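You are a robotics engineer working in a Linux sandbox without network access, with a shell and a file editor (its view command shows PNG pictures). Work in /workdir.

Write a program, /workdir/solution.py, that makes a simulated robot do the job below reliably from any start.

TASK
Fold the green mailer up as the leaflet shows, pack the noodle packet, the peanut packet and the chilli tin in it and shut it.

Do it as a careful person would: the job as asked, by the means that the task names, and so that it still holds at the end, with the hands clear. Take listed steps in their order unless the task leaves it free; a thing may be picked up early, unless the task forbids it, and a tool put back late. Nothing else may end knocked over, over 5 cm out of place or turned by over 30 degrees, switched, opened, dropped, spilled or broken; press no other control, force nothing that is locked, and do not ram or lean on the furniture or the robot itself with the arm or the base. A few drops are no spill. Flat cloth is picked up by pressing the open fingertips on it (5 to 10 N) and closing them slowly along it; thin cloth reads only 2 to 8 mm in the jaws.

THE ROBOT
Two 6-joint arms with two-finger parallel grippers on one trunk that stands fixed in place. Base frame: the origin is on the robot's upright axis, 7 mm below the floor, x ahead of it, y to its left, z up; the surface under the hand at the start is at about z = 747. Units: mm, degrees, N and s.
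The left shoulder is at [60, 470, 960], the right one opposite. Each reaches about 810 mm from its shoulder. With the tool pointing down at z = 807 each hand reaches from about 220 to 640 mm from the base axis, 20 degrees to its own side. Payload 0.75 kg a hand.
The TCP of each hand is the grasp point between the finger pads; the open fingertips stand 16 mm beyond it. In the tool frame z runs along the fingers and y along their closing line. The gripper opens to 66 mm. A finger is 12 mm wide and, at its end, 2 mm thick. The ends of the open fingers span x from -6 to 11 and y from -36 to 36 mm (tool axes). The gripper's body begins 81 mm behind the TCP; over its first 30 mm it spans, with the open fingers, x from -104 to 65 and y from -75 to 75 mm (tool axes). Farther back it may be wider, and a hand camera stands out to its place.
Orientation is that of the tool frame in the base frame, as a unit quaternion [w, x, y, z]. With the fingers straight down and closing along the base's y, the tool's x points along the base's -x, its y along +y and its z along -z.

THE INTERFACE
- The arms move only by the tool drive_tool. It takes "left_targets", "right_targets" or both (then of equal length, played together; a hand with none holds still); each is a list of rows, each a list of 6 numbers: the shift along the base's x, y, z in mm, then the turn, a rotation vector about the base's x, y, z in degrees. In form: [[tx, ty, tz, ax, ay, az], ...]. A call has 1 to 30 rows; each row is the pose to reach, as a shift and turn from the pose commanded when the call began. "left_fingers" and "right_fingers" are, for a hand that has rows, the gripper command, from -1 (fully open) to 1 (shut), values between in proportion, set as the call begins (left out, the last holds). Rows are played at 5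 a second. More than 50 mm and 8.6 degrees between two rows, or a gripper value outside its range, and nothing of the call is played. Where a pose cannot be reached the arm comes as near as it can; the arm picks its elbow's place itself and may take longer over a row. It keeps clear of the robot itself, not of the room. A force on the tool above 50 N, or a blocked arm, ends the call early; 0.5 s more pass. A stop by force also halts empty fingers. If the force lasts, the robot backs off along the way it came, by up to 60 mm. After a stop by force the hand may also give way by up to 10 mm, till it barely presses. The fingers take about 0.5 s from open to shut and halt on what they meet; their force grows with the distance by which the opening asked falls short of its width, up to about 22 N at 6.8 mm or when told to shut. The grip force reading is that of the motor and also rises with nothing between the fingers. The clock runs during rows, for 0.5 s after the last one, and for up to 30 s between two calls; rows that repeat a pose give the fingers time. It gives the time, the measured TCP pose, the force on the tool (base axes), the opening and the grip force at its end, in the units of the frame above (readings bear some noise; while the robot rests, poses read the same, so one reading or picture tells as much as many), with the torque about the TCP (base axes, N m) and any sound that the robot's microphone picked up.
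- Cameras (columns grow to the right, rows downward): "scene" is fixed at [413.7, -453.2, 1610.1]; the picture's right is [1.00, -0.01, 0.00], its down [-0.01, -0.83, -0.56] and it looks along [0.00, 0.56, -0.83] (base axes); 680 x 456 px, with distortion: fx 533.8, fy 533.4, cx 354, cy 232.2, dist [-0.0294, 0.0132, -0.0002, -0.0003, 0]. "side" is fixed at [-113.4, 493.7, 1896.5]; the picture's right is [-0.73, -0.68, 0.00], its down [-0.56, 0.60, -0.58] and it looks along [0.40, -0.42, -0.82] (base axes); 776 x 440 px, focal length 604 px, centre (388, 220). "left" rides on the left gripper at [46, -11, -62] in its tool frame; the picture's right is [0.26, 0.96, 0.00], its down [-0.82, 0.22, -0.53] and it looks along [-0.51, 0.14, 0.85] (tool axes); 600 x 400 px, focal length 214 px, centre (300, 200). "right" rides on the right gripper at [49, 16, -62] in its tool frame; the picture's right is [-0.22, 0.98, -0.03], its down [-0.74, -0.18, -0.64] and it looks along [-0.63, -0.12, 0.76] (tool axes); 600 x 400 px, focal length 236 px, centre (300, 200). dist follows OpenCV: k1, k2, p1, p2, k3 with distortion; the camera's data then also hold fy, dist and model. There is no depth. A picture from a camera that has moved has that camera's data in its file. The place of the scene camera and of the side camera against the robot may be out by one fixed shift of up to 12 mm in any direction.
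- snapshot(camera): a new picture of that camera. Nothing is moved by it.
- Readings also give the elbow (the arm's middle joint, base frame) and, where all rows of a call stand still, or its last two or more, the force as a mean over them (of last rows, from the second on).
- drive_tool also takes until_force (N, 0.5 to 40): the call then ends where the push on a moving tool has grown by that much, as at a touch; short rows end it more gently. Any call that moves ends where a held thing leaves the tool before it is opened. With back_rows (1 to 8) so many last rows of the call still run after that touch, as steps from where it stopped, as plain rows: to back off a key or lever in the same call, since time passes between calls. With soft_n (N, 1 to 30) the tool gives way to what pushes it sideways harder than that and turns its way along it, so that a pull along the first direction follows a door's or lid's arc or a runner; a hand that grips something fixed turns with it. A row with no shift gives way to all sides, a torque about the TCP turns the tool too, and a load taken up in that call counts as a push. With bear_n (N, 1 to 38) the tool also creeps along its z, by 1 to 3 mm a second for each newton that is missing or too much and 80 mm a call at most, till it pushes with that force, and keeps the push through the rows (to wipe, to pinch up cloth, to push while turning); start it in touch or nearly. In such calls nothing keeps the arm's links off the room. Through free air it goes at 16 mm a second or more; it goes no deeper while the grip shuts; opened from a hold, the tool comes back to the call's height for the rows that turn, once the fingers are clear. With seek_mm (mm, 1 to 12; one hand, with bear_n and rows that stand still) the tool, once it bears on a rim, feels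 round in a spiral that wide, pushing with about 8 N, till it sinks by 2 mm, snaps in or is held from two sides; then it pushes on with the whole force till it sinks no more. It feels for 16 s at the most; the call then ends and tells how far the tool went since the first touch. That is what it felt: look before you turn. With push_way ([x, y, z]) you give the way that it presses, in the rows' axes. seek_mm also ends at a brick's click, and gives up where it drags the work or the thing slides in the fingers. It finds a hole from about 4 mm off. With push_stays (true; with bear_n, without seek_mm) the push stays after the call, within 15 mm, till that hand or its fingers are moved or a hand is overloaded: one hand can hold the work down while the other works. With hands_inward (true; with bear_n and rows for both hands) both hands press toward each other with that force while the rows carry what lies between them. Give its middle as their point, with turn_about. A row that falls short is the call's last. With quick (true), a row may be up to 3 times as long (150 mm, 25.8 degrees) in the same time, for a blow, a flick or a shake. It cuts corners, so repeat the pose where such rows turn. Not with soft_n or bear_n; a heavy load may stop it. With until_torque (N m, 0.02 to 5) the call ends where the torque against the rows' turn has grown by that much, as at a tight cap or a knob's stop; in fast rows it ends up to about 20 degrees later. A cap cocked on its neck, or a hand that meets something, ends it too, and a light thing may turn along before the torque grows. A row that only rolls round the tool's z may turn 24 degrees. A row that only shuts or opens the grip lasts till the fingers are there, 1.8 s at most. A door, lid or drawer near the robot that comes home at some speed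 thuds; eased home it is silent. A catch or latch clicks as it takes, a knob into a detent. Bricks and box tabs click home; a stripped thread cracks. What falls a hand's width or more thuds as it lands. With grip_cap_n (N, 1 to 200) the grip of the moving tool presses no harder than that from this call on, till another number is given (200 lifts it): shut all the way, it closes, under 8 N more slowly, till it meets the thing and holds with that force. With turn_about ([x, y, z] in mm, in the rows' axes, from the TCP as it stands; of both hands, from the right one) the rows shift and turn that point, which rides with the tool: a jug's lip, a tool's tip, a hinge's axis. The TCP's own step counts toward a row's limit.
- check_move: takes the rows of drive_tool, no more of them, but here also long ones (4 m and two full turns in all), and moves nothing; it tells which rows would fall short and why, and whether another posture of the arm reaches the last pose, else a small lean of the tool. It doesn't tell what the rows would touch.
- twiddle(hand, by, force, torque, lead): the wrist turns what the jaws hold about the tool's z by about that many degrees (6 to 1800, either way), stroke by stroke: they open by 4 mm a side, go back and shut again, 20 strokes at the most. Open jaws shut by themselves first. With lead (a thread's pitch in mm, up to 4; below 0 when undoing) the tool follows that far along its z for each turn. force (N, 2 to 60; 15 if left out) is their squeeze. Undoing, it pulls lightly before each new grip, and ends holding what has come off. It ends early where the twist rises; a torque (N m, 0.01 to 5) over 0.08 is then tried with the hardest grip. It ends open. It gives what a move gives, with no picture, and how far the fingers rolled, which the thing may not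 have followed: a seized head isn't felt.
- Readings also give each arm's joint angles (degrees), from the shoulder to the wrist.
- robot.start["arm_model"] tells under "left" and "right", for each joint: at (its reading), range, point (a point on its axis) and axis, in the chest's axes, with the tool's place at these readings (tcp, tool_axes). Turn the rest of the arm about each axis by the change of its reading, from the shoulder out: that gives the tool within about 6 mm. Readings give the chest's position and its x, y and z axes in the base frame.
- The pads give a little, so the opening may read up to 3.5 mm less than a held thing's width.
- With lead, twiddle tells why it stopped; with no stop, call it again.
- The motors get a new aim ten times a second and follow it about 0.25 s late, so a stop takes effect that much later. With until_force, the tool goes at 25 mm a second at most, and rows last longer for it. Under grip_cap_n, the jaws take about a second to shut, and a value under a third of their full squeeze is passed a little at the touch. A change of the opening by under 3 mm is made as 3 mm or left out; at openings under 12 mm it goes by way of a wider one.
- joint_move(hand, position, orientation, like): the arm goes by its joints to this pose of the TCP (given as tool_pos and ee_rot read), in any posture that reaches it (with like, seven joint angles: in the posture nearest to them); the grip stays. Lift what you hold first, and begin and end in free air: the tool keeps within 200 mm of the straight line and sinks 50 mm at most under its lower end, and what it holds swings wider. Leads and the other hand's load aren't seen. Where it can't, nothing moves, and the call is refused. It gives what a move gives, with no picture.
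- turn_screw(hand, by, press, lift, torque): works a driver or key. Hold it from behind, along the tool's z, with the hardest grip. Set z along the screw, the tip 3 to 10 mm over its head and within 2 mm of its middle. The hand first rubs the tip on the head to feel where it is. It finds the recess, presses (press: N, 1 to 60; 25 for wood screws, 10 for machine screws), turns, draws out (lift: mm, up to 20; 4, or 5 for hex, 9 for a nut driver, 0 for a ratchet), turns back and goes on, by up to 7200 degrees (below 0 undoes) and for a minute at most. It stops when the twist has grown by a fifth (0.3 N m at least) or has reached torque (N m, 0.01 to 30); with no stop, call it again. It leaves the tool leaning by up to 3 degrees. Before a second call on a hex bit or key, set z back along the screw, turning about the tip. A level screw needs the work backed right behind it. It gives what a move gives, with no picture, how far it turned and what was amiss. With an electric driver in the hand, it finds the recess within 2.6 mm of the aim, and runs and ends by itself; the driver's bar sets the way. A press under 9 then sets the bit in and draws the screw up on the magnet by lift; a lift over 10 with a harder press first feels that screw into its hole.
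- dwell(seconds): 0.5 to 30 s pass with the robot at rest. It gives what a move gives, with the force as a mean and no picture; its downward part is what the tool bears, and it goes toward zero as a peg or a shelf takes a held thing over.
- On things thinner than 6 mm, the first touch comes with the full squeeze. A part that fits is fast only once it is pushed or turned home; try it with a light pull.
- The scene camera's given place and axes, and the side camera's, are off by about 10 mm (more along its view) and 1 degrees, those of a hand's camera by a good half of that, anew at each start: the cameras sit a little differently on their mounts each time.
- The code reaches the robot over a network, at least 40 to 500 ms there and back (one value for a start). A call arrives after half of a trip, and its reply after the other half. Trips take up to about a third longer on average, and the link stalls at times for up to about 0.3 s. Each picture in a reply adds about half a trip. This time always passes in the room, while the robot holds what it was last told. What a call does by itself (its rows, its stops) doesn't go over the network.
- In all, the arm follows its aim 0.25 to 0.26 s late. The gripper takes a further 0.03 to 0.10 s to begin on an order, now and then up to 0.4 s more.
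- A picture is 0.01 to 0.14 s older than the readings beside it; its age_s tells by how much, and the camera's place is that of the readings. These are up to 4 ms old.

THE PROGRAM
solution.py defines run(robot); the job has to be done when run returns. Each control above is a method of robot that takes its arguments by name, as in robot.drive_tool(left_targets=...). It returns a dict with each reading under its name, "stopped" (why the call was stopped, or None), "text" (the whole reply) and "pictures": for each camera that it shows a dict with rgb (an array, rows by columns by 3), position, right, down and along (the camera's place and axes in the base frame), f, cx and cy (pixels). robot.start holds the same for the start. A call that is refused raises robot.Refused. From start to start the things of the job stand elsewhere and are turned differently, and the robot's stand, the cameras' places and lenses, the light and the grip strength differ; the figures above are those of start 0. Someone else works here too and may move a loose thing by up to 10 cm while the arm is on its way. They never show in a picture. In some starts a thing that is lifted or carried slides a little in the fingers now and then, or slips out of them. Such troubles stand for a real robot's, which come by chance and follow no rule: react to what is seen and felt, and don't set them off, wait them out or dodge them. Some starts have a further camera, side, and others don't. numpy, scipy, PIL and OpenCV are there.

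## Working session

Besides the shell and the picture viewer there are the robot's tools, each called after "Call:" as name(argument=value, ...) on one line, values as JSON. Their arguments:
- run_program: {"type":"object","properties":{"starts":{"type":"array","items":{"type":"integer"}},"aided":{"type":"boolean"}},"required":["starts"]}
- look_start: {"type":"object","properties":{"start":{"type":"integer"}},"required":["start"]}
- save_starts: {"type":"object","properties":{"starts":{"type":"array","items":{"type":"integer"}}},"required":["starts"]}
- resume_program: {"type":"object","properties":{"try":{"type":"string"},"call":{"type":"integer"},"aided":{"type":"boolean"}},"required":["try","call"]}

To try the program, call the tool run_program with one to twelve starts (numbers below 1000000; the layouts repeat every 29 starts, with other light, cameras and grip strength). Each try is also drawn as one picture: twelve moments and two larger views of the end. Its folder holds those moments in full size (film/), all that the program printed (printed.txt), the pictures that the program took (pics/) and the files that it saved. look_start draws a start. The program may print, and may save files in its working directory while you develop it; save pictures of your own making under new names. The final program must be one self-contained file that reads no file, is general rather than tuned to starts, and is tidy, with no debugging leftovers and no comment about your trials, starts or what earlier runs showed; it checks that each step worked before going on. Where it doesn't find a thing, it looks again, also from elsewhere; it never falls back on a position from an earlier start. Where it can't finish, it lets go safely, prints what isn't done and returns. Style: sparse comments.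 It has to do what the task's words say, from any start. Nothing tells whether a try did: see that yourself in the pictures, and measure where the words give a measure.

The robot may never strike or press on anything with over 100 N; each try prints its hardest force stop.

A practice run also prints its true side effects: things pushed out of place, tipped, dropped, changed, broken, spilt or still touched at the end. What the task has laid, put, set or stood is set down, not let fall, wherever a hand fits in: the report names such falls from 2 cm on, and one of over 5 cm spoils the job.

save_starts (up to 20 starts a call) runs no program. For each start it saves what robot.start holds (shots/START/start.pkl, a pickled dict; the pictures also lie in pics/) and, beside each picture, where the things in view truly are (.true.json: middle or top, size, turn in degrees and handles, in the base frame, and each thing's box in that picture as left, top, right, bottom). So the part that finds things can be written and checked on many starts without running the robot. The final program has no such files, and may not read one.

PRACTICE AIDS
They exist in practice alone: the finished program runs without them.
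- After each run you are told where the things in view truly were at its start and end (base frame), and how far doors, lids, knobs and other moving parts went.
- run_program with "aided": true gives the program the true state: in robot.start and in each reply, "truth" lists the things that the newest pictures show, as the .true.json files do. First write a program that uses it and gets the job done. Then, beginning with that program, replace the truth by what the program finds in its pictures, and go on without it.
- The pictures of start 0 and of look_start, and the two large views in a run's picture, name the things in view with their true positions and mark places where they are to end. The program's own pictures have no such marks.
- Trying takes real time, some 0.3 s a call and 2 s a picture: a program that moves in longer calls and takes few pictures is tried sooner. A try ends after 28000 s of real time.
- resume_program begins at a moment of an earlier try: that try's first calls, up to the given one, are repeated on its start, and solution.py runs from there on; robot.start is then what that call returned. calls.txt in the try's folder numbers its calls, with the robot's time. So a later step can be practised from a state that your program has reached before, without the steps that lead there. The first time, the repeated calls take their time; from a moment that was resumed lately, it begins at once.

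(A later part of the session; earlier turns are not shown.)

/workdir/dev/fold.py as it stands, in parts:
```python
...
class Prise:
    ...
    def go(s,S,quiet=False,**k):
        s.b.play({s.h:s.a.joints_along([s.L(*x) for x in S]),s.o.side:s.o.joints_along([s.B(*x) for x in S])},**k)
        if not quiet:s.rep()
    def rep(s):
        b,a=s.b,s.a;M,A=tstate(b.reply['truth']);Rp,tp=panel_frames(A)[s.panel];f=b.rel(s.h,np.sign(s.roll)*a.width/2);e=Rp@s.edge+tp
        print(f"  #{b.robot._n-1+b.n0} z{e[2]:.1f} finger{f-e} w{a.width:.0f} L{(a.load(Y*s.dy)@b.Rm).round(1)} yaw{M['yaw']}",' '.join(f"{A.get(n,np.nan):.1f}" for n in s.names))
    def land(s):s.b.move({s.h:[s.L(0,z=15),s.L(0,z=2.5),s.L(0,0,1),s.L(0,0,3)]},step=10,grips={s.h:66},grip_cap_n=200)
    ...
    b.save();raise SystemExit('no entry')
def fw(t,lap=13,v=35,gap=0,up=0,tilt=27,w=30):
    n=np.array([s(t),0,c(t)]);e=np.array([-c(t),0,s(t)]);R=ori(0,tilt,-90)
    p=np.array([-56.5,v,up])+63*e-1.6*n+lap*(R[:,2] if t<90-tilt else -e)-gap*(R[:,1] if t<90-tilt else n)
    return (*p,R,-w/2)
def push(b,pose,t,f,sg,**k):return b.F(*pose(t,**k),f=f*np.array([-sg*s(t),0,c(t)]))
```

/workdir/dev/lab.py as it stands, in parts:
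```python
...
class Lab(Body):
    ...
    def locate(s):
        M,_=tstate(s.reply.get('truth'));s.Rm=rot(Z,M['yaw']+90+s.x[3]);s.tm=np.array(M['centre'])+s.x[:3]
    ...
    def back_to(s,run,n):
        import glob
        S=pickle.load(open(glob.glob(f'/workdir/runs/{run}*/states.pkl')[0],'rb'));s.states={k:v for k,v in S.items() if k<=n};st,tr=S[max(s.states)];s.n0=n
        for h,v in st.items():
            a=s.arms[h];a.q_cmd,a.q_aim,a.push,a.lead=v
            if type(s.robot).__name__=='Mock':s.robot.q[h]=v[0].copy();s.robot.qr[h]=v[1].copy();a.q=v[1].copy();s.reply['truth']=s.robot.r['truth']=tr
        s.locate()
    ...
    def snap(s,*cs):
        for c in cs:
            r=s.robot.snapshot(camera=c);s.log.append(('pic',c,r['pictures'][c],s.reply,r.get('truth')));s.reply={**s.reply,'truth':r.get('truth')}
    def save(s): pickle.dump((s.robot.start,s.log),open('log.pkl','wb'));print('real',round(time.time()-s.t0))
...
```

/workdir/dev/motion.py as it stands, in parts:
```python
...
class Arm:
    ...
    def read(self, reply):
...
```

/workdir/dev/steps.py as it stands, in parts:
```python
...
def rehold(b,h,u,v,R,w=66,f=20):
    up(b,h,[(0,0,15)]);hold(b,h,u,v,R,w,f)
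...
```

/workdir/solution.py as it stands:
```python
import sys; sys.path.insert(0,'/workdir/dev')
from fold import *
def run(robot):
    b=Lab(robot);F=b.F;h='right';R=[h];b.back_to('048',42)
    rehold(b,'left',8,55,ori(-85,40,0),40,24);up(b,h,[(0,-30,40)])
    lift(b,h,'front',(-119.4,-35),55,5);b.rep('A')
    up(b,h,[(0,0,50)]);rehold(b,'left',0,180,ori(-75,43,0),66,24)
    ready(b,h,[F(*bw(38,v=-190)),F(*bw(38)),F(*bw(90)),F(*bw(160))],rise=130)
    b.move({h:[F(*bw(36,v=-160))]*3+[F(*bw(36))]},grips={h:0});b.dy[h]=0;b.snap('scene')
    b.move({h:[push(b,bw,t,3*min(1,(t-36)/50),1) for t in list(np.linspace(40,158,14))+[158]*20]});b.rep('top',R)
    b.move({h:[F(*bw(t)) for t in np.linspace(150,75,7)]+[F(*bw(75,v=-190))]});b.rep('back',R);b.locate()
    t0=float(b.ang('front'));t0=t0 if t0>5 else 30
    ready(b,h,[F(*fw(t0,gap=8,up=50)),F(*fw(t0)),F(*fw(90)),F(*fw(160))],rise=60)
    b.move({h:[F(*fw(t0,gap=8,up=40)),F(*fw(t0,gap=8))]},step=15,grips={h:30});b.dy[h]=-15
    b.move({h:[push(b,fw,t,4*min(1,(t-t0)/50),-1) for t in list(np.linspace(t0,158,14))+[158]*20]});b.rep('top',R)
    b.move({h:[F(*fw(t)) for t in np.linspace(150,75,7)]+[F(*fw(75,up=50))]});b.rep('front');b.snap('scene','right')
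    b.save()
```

Call:
resume_program(try="048_start0", call=42, aided=true)

```text
start 0: the program crashed; ended at 123 s after 11 calls; force stops 0; side effects: kit box is still touched; kit box front is still touched; picture: runs/049_start0/film.png
truly, at the start (base frame, mm): green mailer middle [368.0, -96.0, 749.0], turned -99.0 degrees; noodle packet middle [299.0, 245.0, 764.0], turned 94.0 degrees; green mailer inside top [372.0, -96.0, 750.0], turned -99.0 degrees; peanut packet middle [365.0, 238.0, 764.0], turned 97.0 degrees; chilli tin middle [504.0, 223.0, 764.0], turned 102.0 degrees; small goods board middle [394.0, 239.0, 751.0], turned -87.0 degrees; green mailer front wall middle [282.0, -81.0, 749.0], turned to 0.0 degrees (shut 90.0, open 0.0); green mailer left front ear middle [302.0, 32.0, 749.0], turned to -0.0 degrees (shut 90.0, open 0.0); green mailer left inner wall middle [400.0, 96.0, 749.0], turned to 0.0 degrees (shut 90.0, open 0.0); green mailer left outer wall middle [389.0, 28.0, 749.0], turned to -0.0 degrees (shut 90.0, open 0.0); green mailer left wall top middle [394.0, 62.0, 749.0], turned to 0.0 degrees (shut 90.0, open 0.0); green mailer right front ear middle [264.0, -195.0, 749.0], turned to -0.0 degrees (shut 90.0, open 0.0); green mailer right outer wall middle [348.0, -219.0, 749.0], turned to -0.0 degrees (shut 90.0, open 0.0); green mailer back wall middle [455.0, -110.0, 749.0], turned to -0.0 degrees (shut 90.0, open 0.0); green mailer left back ear middle [472.0, 3.0, 749.0], turned to 0.0 degrees (shut 90.0, open 0.0); green mailer right wall top middle [342.0, -253.0, 749.0], turned to 0.0 degrees (shut 90.0, open 0.0)
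truly, at the end (base frame, mm): green mailer middle [393.0, -116.0, 749.0], turned -99.0 degrees; noodle packet middle [299.0, 245.0, 764.0], turned 94.0 degrees; green mailer inside top [397.0, -117.0, 750.0], turned -99.0 degrees; peanut packet middle [365.0, 238.0, 764.0], turned 97.0 degrees; chilli tin middle [504.0, 223.0, 764.0], turned 102.0 degrees; green mailer front wall middle [307.0, -103.0, 753.0], turned to 8.0 degrees (shut 90.0, open 0.0); green mailer left outer wall middle [412.0, 7.0, 749.0], turned to 0.0 degrees (shut 90.0, open 0.0); green mailer right front ear middle [291.0, -217.0, 753.0], turned to 0.0 degrees (shut 90.0, open 0.0); green mailer left back ear middle [489.0, -14.0, 769.0], turned to 0.0 degrees (shut 90.0, open 0.0); green mailer back wall middle [473.0, -128.0, 770.0], turned to 41.6 degrees (shut 90.0, open 0.0); green mailer left wall top middle [417.0, 42.0, 749.0], turned to -0.0 degrees (shut 90.0, open 0.0); green mailer left front ear middle [325.0, 10.0, 753.0], turned to 0.0 degrees (shut 90.0, open 0.0); green mailer right outer wall middle [375.0, -240.0, 749.0], turned to 0.0 degrees (shut 90.0, open 0.0); green mailer left inner wall middle [422.0, 76.0, 749.0], turned to -0.0 degrees (shut 90.0, open 0.0); green mailer left lid wing middle [552.0, -34.0, 828.0], turned to 0.0 degrees (shut 90.0, open 0.0); green mailer right wall top middle [370.0, -274.0, 749.0], turned to -0.0 degrees (shut 90.0, open 0.0)
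truly, parts that move: green mailer front wall turns from 90 (shut) to 0 (open) degrees: 0 at the start, 0 to 8 on the way, 8 at the end; green mailer left front ear turns from 90 (shut) to 0 (open) degrees: -0 at the start, -0 to -0 on the way, 0 at the end; green mailer left inner wall turns from 90 (shut) to 0 (open) degrees: 0 at the start, 0 to 0 on the way, -0 at the end; green mailer left outer wall turns from 90 (shut) to 0 (open) degrees: -0 at the start, -0 to -0 on the way, 0 at the end; green mailer left wall top turns from 90 (shut) to 0 (open) degrees: 0 at the start, 0 to 0 on the way, -0 at the end; green mailer right front ear turns from 90 (shut) to 0 (open) degrees: -0 at the start, -0 to -0 on the way, 0 at the end; green mailer right outer wall turns from 90 (shut) to 0 (open) degrees: -0 at the start, -0 to -0 on the way, 0 at the end; green mailer back wall turns from 90 (shut) to 0 (open) degrees: -0 at the start, -0 to 82.6 on the way, 41.6 at the end
  #53 z8.8 finger[ 0.9 -0.8 -0.3] w49 L[7.1 1.8 1. ] yaw-99.0 8.0
Traceback (most recent call last):
  File "solution.py", line 6, in run
    lift(b,h,'front',(-119.4,-35),55,5);b.rep('A')
    ~~~~^^^^^^^^^^^^^^^^^^^^^^^^^^^^^^^
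  File "/workdir/dev/fold.py", line 35, in lift
    if a.width>28:P.go([(t,N,0,2,rise,tilt+(t-10)*.4) for t in list(np.arange(13,top+1,3))+[top]*4])
                  ~~~~^^^^^^^^^^^^^^^^^^^^^^^^^^^^^^^^^^^^^^^^^^^^^^^^^^^^^^^^^^^^^^^^^^^^^^^^^^^^^^
  File "/workdir/dev/fold.py", line 14, in go
    s.b.play({s.h:s.a.joints_along([s.L(*x) for x in S]),s.o.side:s.o.joints_along([s.B(*x) for x in S])},**k)
                  ~~~~~~~~~~~~~~~~^^^^^^^^^^^^^^^^^^^^^^
  File "/workdir/dev/motion.py", line 86, in joints_along
    raise Stuck(f"the {self.side} hand does not reach {np.round(p)}")
motion.Stuck: the right hand does not reach [ 303. -137.  783.]
```

```bash
cd /workdir && python3 - <<'EOF'
s=open('dev/fold.py').read()
s=s.replace("R=ori(0,tilt,-90)\n","R=ori(0,tilt,90)\n").replace("gap*(R[:,1] if","gap*(-R[:,1] if").replace("(*p,R,-w/2)","(*p,R,w/2)").replace("lap=13,v=35","lap=13,v=-25")
open('dev/fold.py','w').write(s)
s=open('solution.py').read()
s=s.replace("b.back_to('048',42)","b.back_to('049',46)").replace("    rehold(b,'left',8,55,ori(-85,40,0),40,24);up(b,h,[(0,-30,40)])\n","").replace("55,5);","55,5,roll=90);")
open('solution.py','w').write(s)
EOF
./mk
```

```text
ok 29
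```

Call:
resume_program(try="049_start0", call=46, aided=true)

```text
start 0: the program crashed; ended at 181 s after 29 calls; force stops 0; side effects: kit box is still touched; picture: runs/050_start0/film.png
truly, at the start (base frame, mm): green mailer middle [368.0, -96.0, 749.0], turned -99.0 degrees; noodle packet middle [299.0, 245.0, 764.0], turned 94.0 degrees; green mailer inside top [372.0, -96.0, 750.0], turned -99.0 degrees; peanut packet middle [365.0, 238.0, 764.0], turned 97.0 degrees; chilli tin middle [504.0, 223.0, 764.0], turned 102.0 degrees; small goods board middle [394.0, 239.0, 751.0], turned -87.0 degrees; green mailer front wall middle [282.0, -81.0, 749.0], turned to 0.0 degrees (shut 90.0, open 0.0); green mailer left front ear middle [302.0, 32.0, 749.0], turned to -0.0 degrees (shut 90.0, open 0.0); green mailer left inner wall middle [400.0, 96.0, 749.0], turned to 0.0 degrees (shut 90.0, open 0.0); green mailer left outer wall middle [389.0, 28.0, 749.0], turned to -0.0 degrees (shut 90.0, open 0.0); green mailer left wall top middle [394.0, 62.0, 749.0], turned to 0.0 degrees (shut 90.0, open 0.0); green mailer right front ear middle [264.0, -195.0, 749.0], turned to -0.0 degrees (shut 90.0, open 0.0); green mailer right outer wall middle [348.0, -219.0, 749.0], turned to -0.0 degrees (shut 90.0, open 0.0); green mailer back wall middle [455.0, -110.0, 749.0], turned to -0.0 degrees (shut 90.0, open 0.0); green mailer left back ear middle [472.0, 3.0, 749.0], turned to 0.0 degrees (shut 90.0, open 0.0); green mailer right wall top middle [342.0, -253.0, 749.0], turned to 0.0 degrees (shut 90.0, open 0.0)
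truly, at the end (base frame, mm): green mailer middle [405.0, -116.0, 749.0], turned -92.0 degrees; noodle packet middle [299.0, 245.0, 764.0], turned 94.0 degrees; green mailer inside top [409.0, -116.0, 750.0], turned -92.0 degrees; peanut packet middle [365.0, 238.0, 764.0], turned 97.0 degrees; chilli tin middle [504.0, 223.0, 764.0], turned 102.0 degrees; green mailer left outer wall middle [410.0, 9.0, 749.0], turned to 0.0 degrees (shut 90.0, open 0.0); green mailer front wall middle [318.0, -113.0, 749.0], turned to 0.0 degrees (shut 90.0, open 0.0); green mailer left back ear middle [489.0, -4.0, 768.0], turned to 0.0 degrees (shut 90.0, open 0.0); green mailer back wall middle [486.0, -119.0, 769.0], turned to 40.7 degrees (shut 90.0, open 0.0); green mailer left wall top middle [411.0, 44.0, 749.0], turned to 0.0 degrees (shut 90.0, open 0.0); green mailer left front ear middle [323.0, 2.0, 749.0], turned to 0.0 degrees (shut 90.0, open 0.0); green mailer right front ear middle [314.0, -228.0, 749.0], turned to 0.0 degrees (shut 90.0, open 0.0); green mailer left inner wall middle [413.0, 78.0, 749.0], turned to -0.0 degrees (shut 90.0, open 0.0); green mailer right outer wall middle [401.0, -241.0, 749.0], turned to 0.1 degrees (shut 90.0, open 0.0); green mailer left lid wing middle [555.0, -16.0, 826.0], turned to 0.0 degrees (shut 90.0, open 0.0); green mailer lid middle [551.0, -121.0, 826.0], turned to 0.4 degrees (shut 90.0, open 0.0)
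truly, parts that move: green mailer front wall turns from 90 (shut) to 0 (open) degrees: 0 at the start, 0 to 8.9 on the way, 0 at the end; green mailer left front ear turns from 90 (shut) to 0 (open) degrees: -0 at the start, -0 to -0 on the way, 0 at the end; green mailer left inner wall turns from 90 (shut) to 0 (open) degrees: 0 at the start, 0 to 0 on the way, -0 at the end; green mailer left outer wall turns from 90 (shut) to 0 (open) degrees: -0 at the start, -0 to 0.1 on the way, 0 at the end; green mailer left wall top turns from 90 (shut) to 0 (open) degrees: 0 at the start, 0 to 0 on the way, 0 at the end; green mailer right front ear turns from 90 (shut) to 0 (open) degrees: -0 at the start, -0 to -0 on the way, 0 at the end; green mailer right outer wall turns from 90 (shut) to 0 (open) degrees: -0 at the start, -0 to 0.1 on the way, 0.1 at the end; green mailer back wall turns from 90 (shut) to 0 (open) degrees: -0 at the start, -0 to 42.4 on the way, 40.7 at the end
  #53 z8.5 finger[ 0.2 -0.4 -0.2] w54 L[ 6.  -0.2  3.8] yaw-99.0 7.8
  #54 z0.0 finger[52.5 -2.3 62.8] w23 L[-0.2 -0.2 -0.9] yaw-98.0 0.0
  #55 z0.0 finger[10.2  4.6 51.6] w66 L[-1.5 -2.3  3.3] yaw-98.0 0.0
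  #58 z9.3 finger[ 0.3 -1.4 -0.4] w54 L[ 6.9 -0.9  3.5] yaw-98.0 8.5
  #59 z0.0 finger[55.8 -5.5 63.5] w22 L[-0.5 -0.3  1.8] yaw-97.0 0.0
  #60 z0.0 finger[13.4  1.1 52.1] w66 L[-0.3  0.8 -0.2] yaw-97.0 0.0
  #63 z8.1 finger[ 0.4 -2.  -0.4] w52 L[8.2 0.6 1.3] yaw-97.0 7.4
  #64 z0.0 finger[54.7 -5.9 63.1] w23 L[-1.6 -2.1  3. ] yaw-96.0 0.0
  #65 z0.0 finger[12.3  0.1 51.9] w66 L[-0.2  0.6 -0.3] yaw-96.0 0.0
  #68 z9.2 finger[ 0.9 -1.  -0.4] w54 L[7.1 1.3 0.4] yaw-95.0 8.4
  #69 z0.0 finger[53.5 -3.9 63.6] w22 L[1.2 1.9 0.4] yaw-94.0 0.0
  #70 z0.0 finger[12.2  3.6 52.2] w66 L[-0.4  0.4 -0.4] yaw-94.0 0.0
  #73 z9.7 finger[ 0.8 -0.2 -0.4] w48 L[ 9.3  3.6 -3.2] yaw-93.0 8.9
  #74 z0.0 finger[52.8 -3.4 63.7] w23 L[0.5 0.6 2.6] yaw-92.0 0.0
  #75 z0.0 finger[12.   4.8 52.2] w66 L[-1.2 -1.3  1.1] yaw-92.0 0.0
real 133
no entry
```

```bash
cd /workdir && sed -n 47,52p runs/050_start0/calls.txt | tr '\n' ';'; cp solution.py /tmp/full50.py; cat > solution.py <<'EOF'
import sys; sys.path.insert(0,'/workdir/dev')
from fold import *
def run(robot):
    b=Lab(robot);F=b.F;h='right';R=[h];b.back_to('050',49);a=b.arms[h];D=22
    for cap,tilt in((5,7),(7,7)):
        N=cap+1;P=Prise(b,h,'front',(-119.4,-35),tilt,90)
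        P.land();P.rep();P.go([(0,3,k,2) for k in (3,2,1,1,3)],grips={h:22},grip_cap_n=2);P.go([(0,3,k,2) for k in (6,D*.6,D,D)])
        P.go([(0,N,k,2) for k in (D,D*.6,5,3)],grips={h:22},grip_cap_n=cap);b.snap(h)
        P.go([(0,N,k,2) for k in (2,1)]+[(t,N,0,2) for t in(0,1,2,4)])
        for t in(8,12,15,18,21,25):
            if a.width>28:P.go([(t,N,0,2)])
            if t==12:b.snap(h)
        P.go([(t,0,0,2),(t,0,0,12)],grips={h:66},grip_cap_n=200);b.locate()
    b.save()
EOF
./mk
```

```text
47 108.8 s joint_move;48 110.8 s joint_move;49 111.8 s joint_move;50 111.9 s snapshot;51 113.9 s drive_tool;52 116.7 s drive_tool;ok 16
```

Call:
resume_program(try="050_start0", call=49, aided=true)

```text
start 0: the program ran to its end; ended at 139 s after 24 calls; force stops 0; side effects: kit box is still touched; picture: runs/051_start0/film.png
truly, at the start (base frame, mm): green mailer middle [368.0, -96.0, 749.0], turned -99.0 degrees; noodle packet middle [299.0, 245.0, 764.0], turned 94.0 degrees; green mailer inside top [372.0, -96.0, 750.0], turned -99.0 degrees; peanut packet middle [365.0, 238.0, 764.0], turned 97.0 degrees; chilli tin middle [504.0, 223.0, 764.0], turned 102.0 degrees; small goods board middle [394.0, 239.0, 751.0], turned -87.0 degrees; green mailer front wall middle [282.0, -81.0, 749.0], turned to 0.0 degrees (shut 90.0, open 0.0); green mailer left front ear middle [302.0, 32.0, 749.0], turned to -0.0 degrees (shut 90.0, open 0.0); green mailer left inner wall middle [400.0, 96.0, 749.0], turned to 0.0 degrees (shut 90.0, open 0.0); green mailer left outer wall middle [389.0, 28.0, 749.0], turned to -0.0 degrees (shut 90.0, open 0.0); green mailer left wall top middle [394.0, 62.0, 749.0], turned to 0.0 degrees (shut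 90.0, open 0.0); green mailer right front ear middle [264.0, -195.0, 749.0], turned to -0.0 degrees (shut 90.0, open 0.0); green mailer right outer wall middle [348.0, -219.0, 749.0], turned to -0.0 degrees (shut 90.0, open 0.0); green mailer back wall middle [455.0, -110.0, 749.0], turned to -0.0 degrees (shut 90.0, open 0.0); green mailer left back ear middle [472.0, 3.0, 749.0], turned to 0.0 degrees (shut 90.0, open 0.0); green mailer right wall top middle [342.0, -253.0, 749.0], turned to 0.0 degrees (shut 90.0, open 0.0)
truly, at the end (base frame, mm): green mailer middle [404.0, -115.0, 749.0], turned -93.0 degrees; noodle packet middle [299.0, 245.0, 764.0], turned 94.0 degrees; green mailer inside top [408.0, -116.0, 750.0], turned -93.0 degrees; peanut packet middle [365.0, 238.0, 764.0], turned 97.0 degrees; chilli tin middle [504.0, 223.0, 764.0], turned 102.0 degrees; green mailer front wall middle [317.0, -110.0, 749.0], turned to 1.0 degrees (shut 90.0, open 0.0); green mailer left outer wall middle [412.0, 9.0, 749.0], turned to 0.0 degrees (shut 90.0, open 0.0); green mailer left back ear middle [490.0, -5.0, 768.0], turned to 0.0 degrees (shut 90.0, open 0.0); green mailer back wall middle [485.0, -120.0, 769.0], turned to 40.8 degrees (shut 90.0, open 0.0); green mailer left wall top middle [414.0, 44.0, 749.0], turned to 0.0 degrees (shut 90.0, open 0.0); green mailer right front ear middle [311.0, -225.0, 749.0], turned to 0.0 degrees (shut 90.0, open 0.0); green mailer left front ear middle [325.0, 5.0, 749.0], turned to 0.0 degrees (shut 90.0, open 0.0); green mailer left inner wall middle [416.0, 78.0, 749.0], turned to -0.0 degrees (shut 90.0, open 0.0); green mailer right outer wall middle [397.0, -240.0, 749.0], turned to 0.1 degrees (shut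 90.0, open 0.0); green mailer left lid wing middle [556.0, -19.0, 826.0], turned to 0.0 degrees (shut 90.0, open 0.0); green mailer lid middle [550.0, -124.0, 826.0], turned to 0.4 degrees (shut 90.0, open 0.0)
truly, parts that move: green mailer front wall turns from 90 (shut) to 0 (open) degrees: 0 at the start, 0 to 12.5 on the way, 1 at the end; green mailer left front ear turns from 90 (shut) to 0 (open) degrees: -0 at the start, -0 to -0 on the way, 0 at the end; green mailer left inner wall turns from 90 (shut) to 0 (open) degrees: 0 at the start, 0 to 0 on the way, -0 at the end; green mailer left outer wall turns from 90 (shut) to 0 (open) degrees: -0 at the start, -0 to 0.1 on the way, 0 at the end; green mailer left wall top turns from 90 (shut) to 0 (open) degrees: 0 at the start, 0 to 0 on the way, 0 at the end; green mailer right front ear turns from 90 (shut) to 0 (open) degrees: -0 at the start, -0 to -0 on the way, 0 at the end; green mailer right outer wall turns from 90 (shut) to 0 (open) degrees: -0 at the start, -0 to 0.1 on the way, 0.1 at the end; green mailer back wall turns from 90 (shut) to 0 (open) degrees: -0 at the start, -0 to 42.4 on the way, 40.8 at the end
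  #50 z0.0 finger[-2.9 -2.1 -0.3] w66 L[-1.1 -0.6 -0.2] yaw-100.0 0.0
  #51 z0.0 finger[ 0.  -0.1 -0.2] w58 L[ 3.4  1.2 -3.3] yaw-99.0 -0.0
  #52 z0.0 finger[-0.1 -0.1 -0.8] w54 L[  4.1   1.2 -21.9] yaw-99.0 0.0
  #53 z0.1 finger[ 0.4  0.2 -0.3] w51 L[ 7.8  2.2 -5.6] yaw-99.0 0.1
  #55 z3.4 finger[ 0.4 -0.4 -0.5] w51 L[ 7.2  2.1 -0.9] yaw-99.0 3.1
  #56 z6.9 finger[ 0.4 -0.9 -0.2] w50 L[7.1 2.  0.4] yaw-99.0 6.3
  #57 z10.8 finger[ 0.8 -1.  -0.2] w50 L[6.5 0.8 2.5] yaw-99.0 9.9
  #59 z13.6 finger[-0.3  0.4 -0.4] w50 L[6.4 1.1 2.8] yaw-98.0 12.5
  #60 z0.0 finger[25.   0.4 24.5] w39 L[ 0.5  1.2 -3.8] yaw-98.0 0.0
  #61 z0.0 finger[30.6 -0.4 27.2] w29 L[ 0.5  1.3 -2. ] yaw-98.0 0.0
  #62 z0.0 finger[34.2 -0.2 30.9] w23 L[-0.  -0.5  0.8] yaw-98.0 0.0
  #63 z0.0 finger[-12.1   5.4  25.5] w66 L[-0.6 -2.1  3.4] yaw-98.0 0.0
  #64 z0.0 finger[-4.7 -0.8 -0.3] w66 L[-1.2 -2.5  1.8] yaw-98.0 0.0
  #65 z0.0 finger[ 0.5 -0.7 -0.5] w61 L[ 2.  -1.5  0.5] yaw-98.0 -0.0
  #66 z0.0 finger[ 0.5 -0.7 -0.7] w54 L[  4.1  -0.1 -20.5] yaw-98.0 0.0
  #67 z0.2 finger[ 0.2 -1.1 -0.7] w49 L[ 9.4  2.1 -4.9] yaw-97.0 0.2
  #69 z3.1 finger[-0.2  0.9  0.2] w42 L[ 7.7  2.1 -0.3] yaw-94.0 2.8
  #70 z1.1 finger[24.5 -0.5 13.3] w29 L[ 0.3  1.4 -3. ] yaw-93.0 1.0
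  #71 z1.1 finger[28.4 -0.3 17.3] w22 L[-0.7 -0.8  0.4] yaw-93.0 1.0
  #73 z1.1 finger[-17.9  10.1  25.6] w66 L[-1.6 -2.5  4.2] yaw-93.0 1.0
real 54
```

```bash
cd /workdir && ls && wc -l dev/*.py tools/*.py && cat dev/kin.py dev/motion.py
```

```text
dev
mk
pics
runs
shots
solution.py
start0
tools
view
   43 dev/fold.py
   83 dev/geo.py
   85 dev/kin.py
  114 dev/lab.py
   44 dev/lib0.py
  169 dev/motion.py
   56 dev/steps.py
  145 dev/vis.py
   44 tools/bundle0.py
   43 tools/calib1.py
   34 tools/calib2.py
   14 tools/grip.py
   26 tools/layouts.py
   36 tools/mock.py
   17 tools/montage.py
   35 tools/rect.py
   24 tools/sag.py
   23 tools/stiff.py
   13 tools/stiff2.py
 1048 total
import numpy as np
from scipy.spatial.transform import Rotation as Rot

JOINTS = [0, 1, 3, 4, 5, 6]


def unit(v):
    v = np.asarray(v, float)
    return v / np.linalg.norm(v)


def rot(axis, deg):
    x, y, z = axis
    c, s = np.cos(np.radians(deg)), np.sin(np.radians(deg))
    k = 1 - c
    return np.array([[c + x * x * k, x * y * k - z * s, x * z * k + y * s],
                     [x * y * k + z * s, c + y * y * k, y * z * k - x * s],
                     [x * z * k - y * s, y * z * k + x * s, c + z * z * k]])


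def expm(deg):
    n = np.linalg.norm(deg)
    return np.eye(3) if n < 1e-12 else rot(np.asarray(deg) / n, n)


def logm(R):
    return Rot.from_matrix(R).as_rotvec(degrees=True)


def from_quat(q):
    return Rot.from_quat([q[1], q[2], q[3], q[0]]).as_matrix()


def to_quat(R):
    x, y, z, w = Rot.from_matrix(R).as_quat()
    return [float(w), float(x), float(y), float(z)]


class Chain:
    def __init__(self, start, side):
        m = start["arm_model"][side]
        origin = np.array(start["chest position"])
        self.at = np.array(m["at"])[JOINTS]
        self.range = np.array(m["range"])[JOINTS]
        self.points = np.array(m["point"])[JOINTS] + origin
        self.axes = np.array([unit(m["axis"][j]) for j in JOINTS])
        self.tcp = np.array(m["tcp"]) + origin
        self.R = Rot.from_matrix(np.array(m["tool_axes"]).T).as_matrix()
        tcp, self.R0, points, axes = self.fk(np.array([0, 0, 90.0, 0, 0, 0]), True)
        self.shoulder = points[1]
        self.upper, self.fore = points[2] - points[1], points[4] - points[2]
        self.hand = self.R0.T @ (tcp - points[4])
        self.signs = np.sign(axes[range(6), [2, 1, 1, 0, 1, 0]])

    def fk(self, q, full=False):
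        R, t = np.eye(3), np.zeros(3)
        points, axes = [], []
        for p, a, d in zip(self.points, self.axes, q - self.at):
            points.append(R @ p + t)
            axes.append(R @ a)
            R = R @ rot(a, d)
            t = points[-1] - R @ p
        if full:
            return R @ self.tcp + t, R @ self.R, np.array(points), np.array(axes)
        return R @ self.tcp + t, R @ self.R

    def ik(self, p, R, near):
        """The joint angles nearest to `near`, and by how many degrees they stay inside their ranges."""
        w = p - R @ self.hand - self.shoulder
        a, b, c = np.linalg.norm(self.upper), np.linalg.norm(self.fore), np.linalg.norm(w)
        yaw = np.degrees(np.arctan2(w[1], w[0]))
        rise = np.arcsin(w[2] / c)
        upper = rise + np.arccos(min(1, (a * a + c * c - b * b) / (2 * a * c)))
        fore = rise - np.arccos(min(1, (b * b + c * c - a * a) / (2 * b * c)))
        lift = np.degrees(np.arctan2(self.upper[2], self.upper[0]) - upper)
        pitch = np.degrees(np.arctan2(self.fore[2], self.fore[0]) - fore)
        M = (rot((0, 0, 1), yaw) @ rot((0, 1, 0), pitch)).T @ R @ self.R0.T
        best = None
        for s in (1, -1):
            wrist = np.degrees([np.arctan2(s * M[1, 0], -s * M[2, 0]), s * np.arccos(np.clip(M[0, 0], -1, 1)),
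                                np.arctan2(s * M[0, 1], s * M[0, 2])])
            q = np.r_[yaw, lift, 90 + pitch - lift, wrist] * self.signs
            if best is None or np.abs(q - near).sum() < np.abs(best - near).sum():
                best = q
        return best, min((best - self.range[:, 0]).min(), (self.range[:, 1] - best).min(), a + b - c)
import numpy as np
from kin import *

X, Y, Z = np.eye(3)
SIDES = ("left", "right")
TIP = np.array([3.5, 0.0, 15.5])
STIFFNESS = np.array([70, 175, 240, 60, 135, 14]) * 1e3 * np.pi / 180


class Stuck(Exception):
    pass


def frame(along, closing):
    z = unit(along)
    y = unit(closing - z * (z @ closing))
    return np.c_[np.cross(y, z), y, z]


class Arm:
    """One arm with its joint offsets, sag and friction. Poses are those of the shut fingertips."""

    def __init__(self, start, side):
        self.side = side
        self.chain = Chain(start, side)
        self.offset = np.zeros(6)
        self.friction = np.array([0.26, 0.66, 0.42, 0.2, 0.15, 0.35])
        self.weight = np.ones(6)
        self.samples = []
        self.drift = np.zeros(3)
        self.read(start)
        self.resync()
        self.q_cmd = self.q - self.sag(self.q)

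    def read(self, reply):
        rough = np.array(reply[self.side + "_joint angles"])[JOINTS]
        self.tcp = np.array(reply[self.side + "_tool_pos"])
        p, _, points, axes = self.chain.fk(rough, True)
        J = np.cross(axes, p - points).T * np.pi / 180
        self.q = rough + J.T @ np.linalg.solve(J @ J.T + np.eye(3), self.tcp - p)
        self.width = reply[self.side + "_width"]
        self.force = np.array(reply[self.side + "_contact_force"])

    def resync(self):
        self.q_cmd = self.q.copy()
        self.q_aim = self.q.copy()
        self.push = np.zeros(6)
        self.lead = np.zeros(6)

    def sag(self, q):
        p, R, P, A = self.chain.fk(q, True)
        lever = np.cross([P[2] - P[1], P[4] - P[2], p - P[4], 100 * R[:, 0]], -1e-3 * Z) @ A.T
        gain = [[0, 3.6, 0, 0, 0, 0], [0, 1.45, 1.8, 0, 0, 0], [0, 0.9, 0.9, 2.6, 1.9, 0], [0, 0, 0, 0, 0, -1.8]]
        return np.sum(lever * gain, 0) * self.weight

    def give(self, q, push):
        p, R, points, axes = self.chain.fk(q, True)
        return (np.cross(axes, p + R @ TIP - points) @ push[:3] + axes @ push[3:]) / STIFFNESS

    def load(self, at=np.zeros(3)):
        """The force with which the hand pushes, from how far the joints trail their aims."""
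        p, R, points, axes = self.chain.fk(self.q, True)
        lever = np.cross(axes, p + R @ (TIP + at) - points) / STIFFNESS[:, None]
        trail = self.q_aim + self.give(self.q_aim, self.push) - self.q
        return np.linalg.lstsq(lever / self.friction[:, None], trail / self.friction, rcond=None)[0]

    def tip_at(self, q):
        p, R = self.chain.fk(q + self.offset)
        return p + R @ TIP, R

    def pose(self):
        return self.tip_at(self.q)

    def aim(self):
        return (*self.tip_at(self.q_aim), self.push)

    def solve(self, p, R, seed=None):
        q, room = self.chain.ik(p - R @ TIP, R, (self.q_aim if seed is None else seed) + self.offset)
        return q - self.offset, room

    def joints_along(self, poses):
        out, q = [], self.q_aim
        for p, R, push in poses:
            q, room = self.solve(p, R, q)
            if room < 1.5:
                raise Stuck(f"the {self.side} hand does not reach {np.round(p)}")
            out.append((q, push))
        return out

    def commands(self, path):
        """Motor aims that lead each joint by its friction and hold it up against its sag."""
        out, lead = [], self.lead
        at = self.q_aim + self.give(self.q_aim, self.push) if self.push.any() else self.q
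        for q, push in path:
            free = q + self.give(q, push)
            moves = np.abs(free - at) > 0.04
            lead, at = np.where(moves, np.sign(free - at), lead), np.where(moves, free, at)
            out.append((q, free - self.sag(q) + lead * self.friction, lead, push))
        return out


def between(a, b, step, turn):
    w = logm(b[1] @ a[1].T)
    n = int(max(1, np.ceil(np.linalg.norm(b[0] - a[0]) / step), np.ceil(np.linalg.norm(w) / turn)))
    fa, fb = (pose[2] if len(pose) > 2 else np.zeros(6) for pose in (a, b))
    return [(a[0] + (b[0] - a[0]) * k, expm(w * k) @ a[1], fa + (fb - fa) * k) for k in np.arange(1, n + 1) / n]


class Body:
    def __init__(self, robot, model=None):
        self.robot = robot
        self.reply = robot.start
        self.arms = {s: Arm({**robot.start, **(model or {})}, s) for s in SIDES}
        self.sounds = []

    def take(self, reply):
        self.reply = reply
        for arm in self.arms.values():
            arm.read(reply)

    def jump(self, side, pose, seed=None):
        arm = self.arms[side]
        q, room = arm.solve(*pose[:2], seed)
        if room < 1.5:
            raise Stuck(f"the {side} hand does not reach {np.round(pose[0])}")
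        q, q_cmd, lead, arm.push = arm.commands([(q, np.zeros(6))])[0]
        p, R = arm.chain.fk(q_cmd)
        self.take(self.robot.joint_move(hand=side, position=p.tolist(), orientation=to_quat(R), like=np.insert(q_cmd, 2, 0).tolist()))
        arm.q_aim, arm.q_cmd, arm.lead = q, q_cmd, lead

    def play(self, paths, grips=None, **options):
        """Plays joint paths, one row a point. Returns why it stopped early, or None."""
        count = max(len(p) for p in paths.values())
        plans = {s: self.arms[s].commands(list(p) + [p[-1]] * (count - len(p))) for s, p in paths.items()}
        rows = {s: [] for s in plans}
        last = {s: self.arms[s].chain.fk(self.arms[s].q_cmd) for s in plans}
        for i in range(count):
            poses = {s: self.arms[s].chain.fk(plans[s][i][1]) for s in plans}
            parts = {s: between(last[s], poses[s], 48, 8.4) for s in plans}
            n = max(len(p) for p in parts.values())
            for s, part in parts.items():
                rows[s] += [(pose, plans[s][i]) for pose in part + [poses[s]] * (n - len(part))]
            last = poses
        origin = {s: self.arms[s].chain.fk(self.arms[s].q_cmd) for s in plans}
        for i in range(0, len(next(iter(rows.values()))), 30):
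            args = dict(options)
            for s, (p0, R0, *_) in origin.items():
                args[s + "_targets"] = [np.r_[p - p0, logm(R @ R0.T)].tolist() for (p, R, *_), _ in rows[s][i:i + 30]]
                if grips and s in grips and i == 0:
                    args[s + "_fingers"] = float(np.clip(1 - grips[s] / 33, -1, 1))
            self.take(self.robot.drive_tool(**args))
            for s in plans:
                arm = self.arms[s]
                origin[s], (arm.q_aim, arm.q_cmd, arm.lead, arm.push) = rows[s][i:i + 30][-1]
            if self.reply["stopped"]:
                for s in plans:
                    self.arms[s].resync()
                return self.reply["stopped"]
        return None

    def move(self, ways, step=35, turn=7, grips=None, **options):
        paths = {}
        for s, way in ways.items():
            poses, last = [], self.arms[s].aim()
            for pose in way:
                poses += between(last, pose, step, turn)
                last = pose
            paths[s] = self.arms[s].joints_along(poses)
        return self.play(paths, grips, **options)
```

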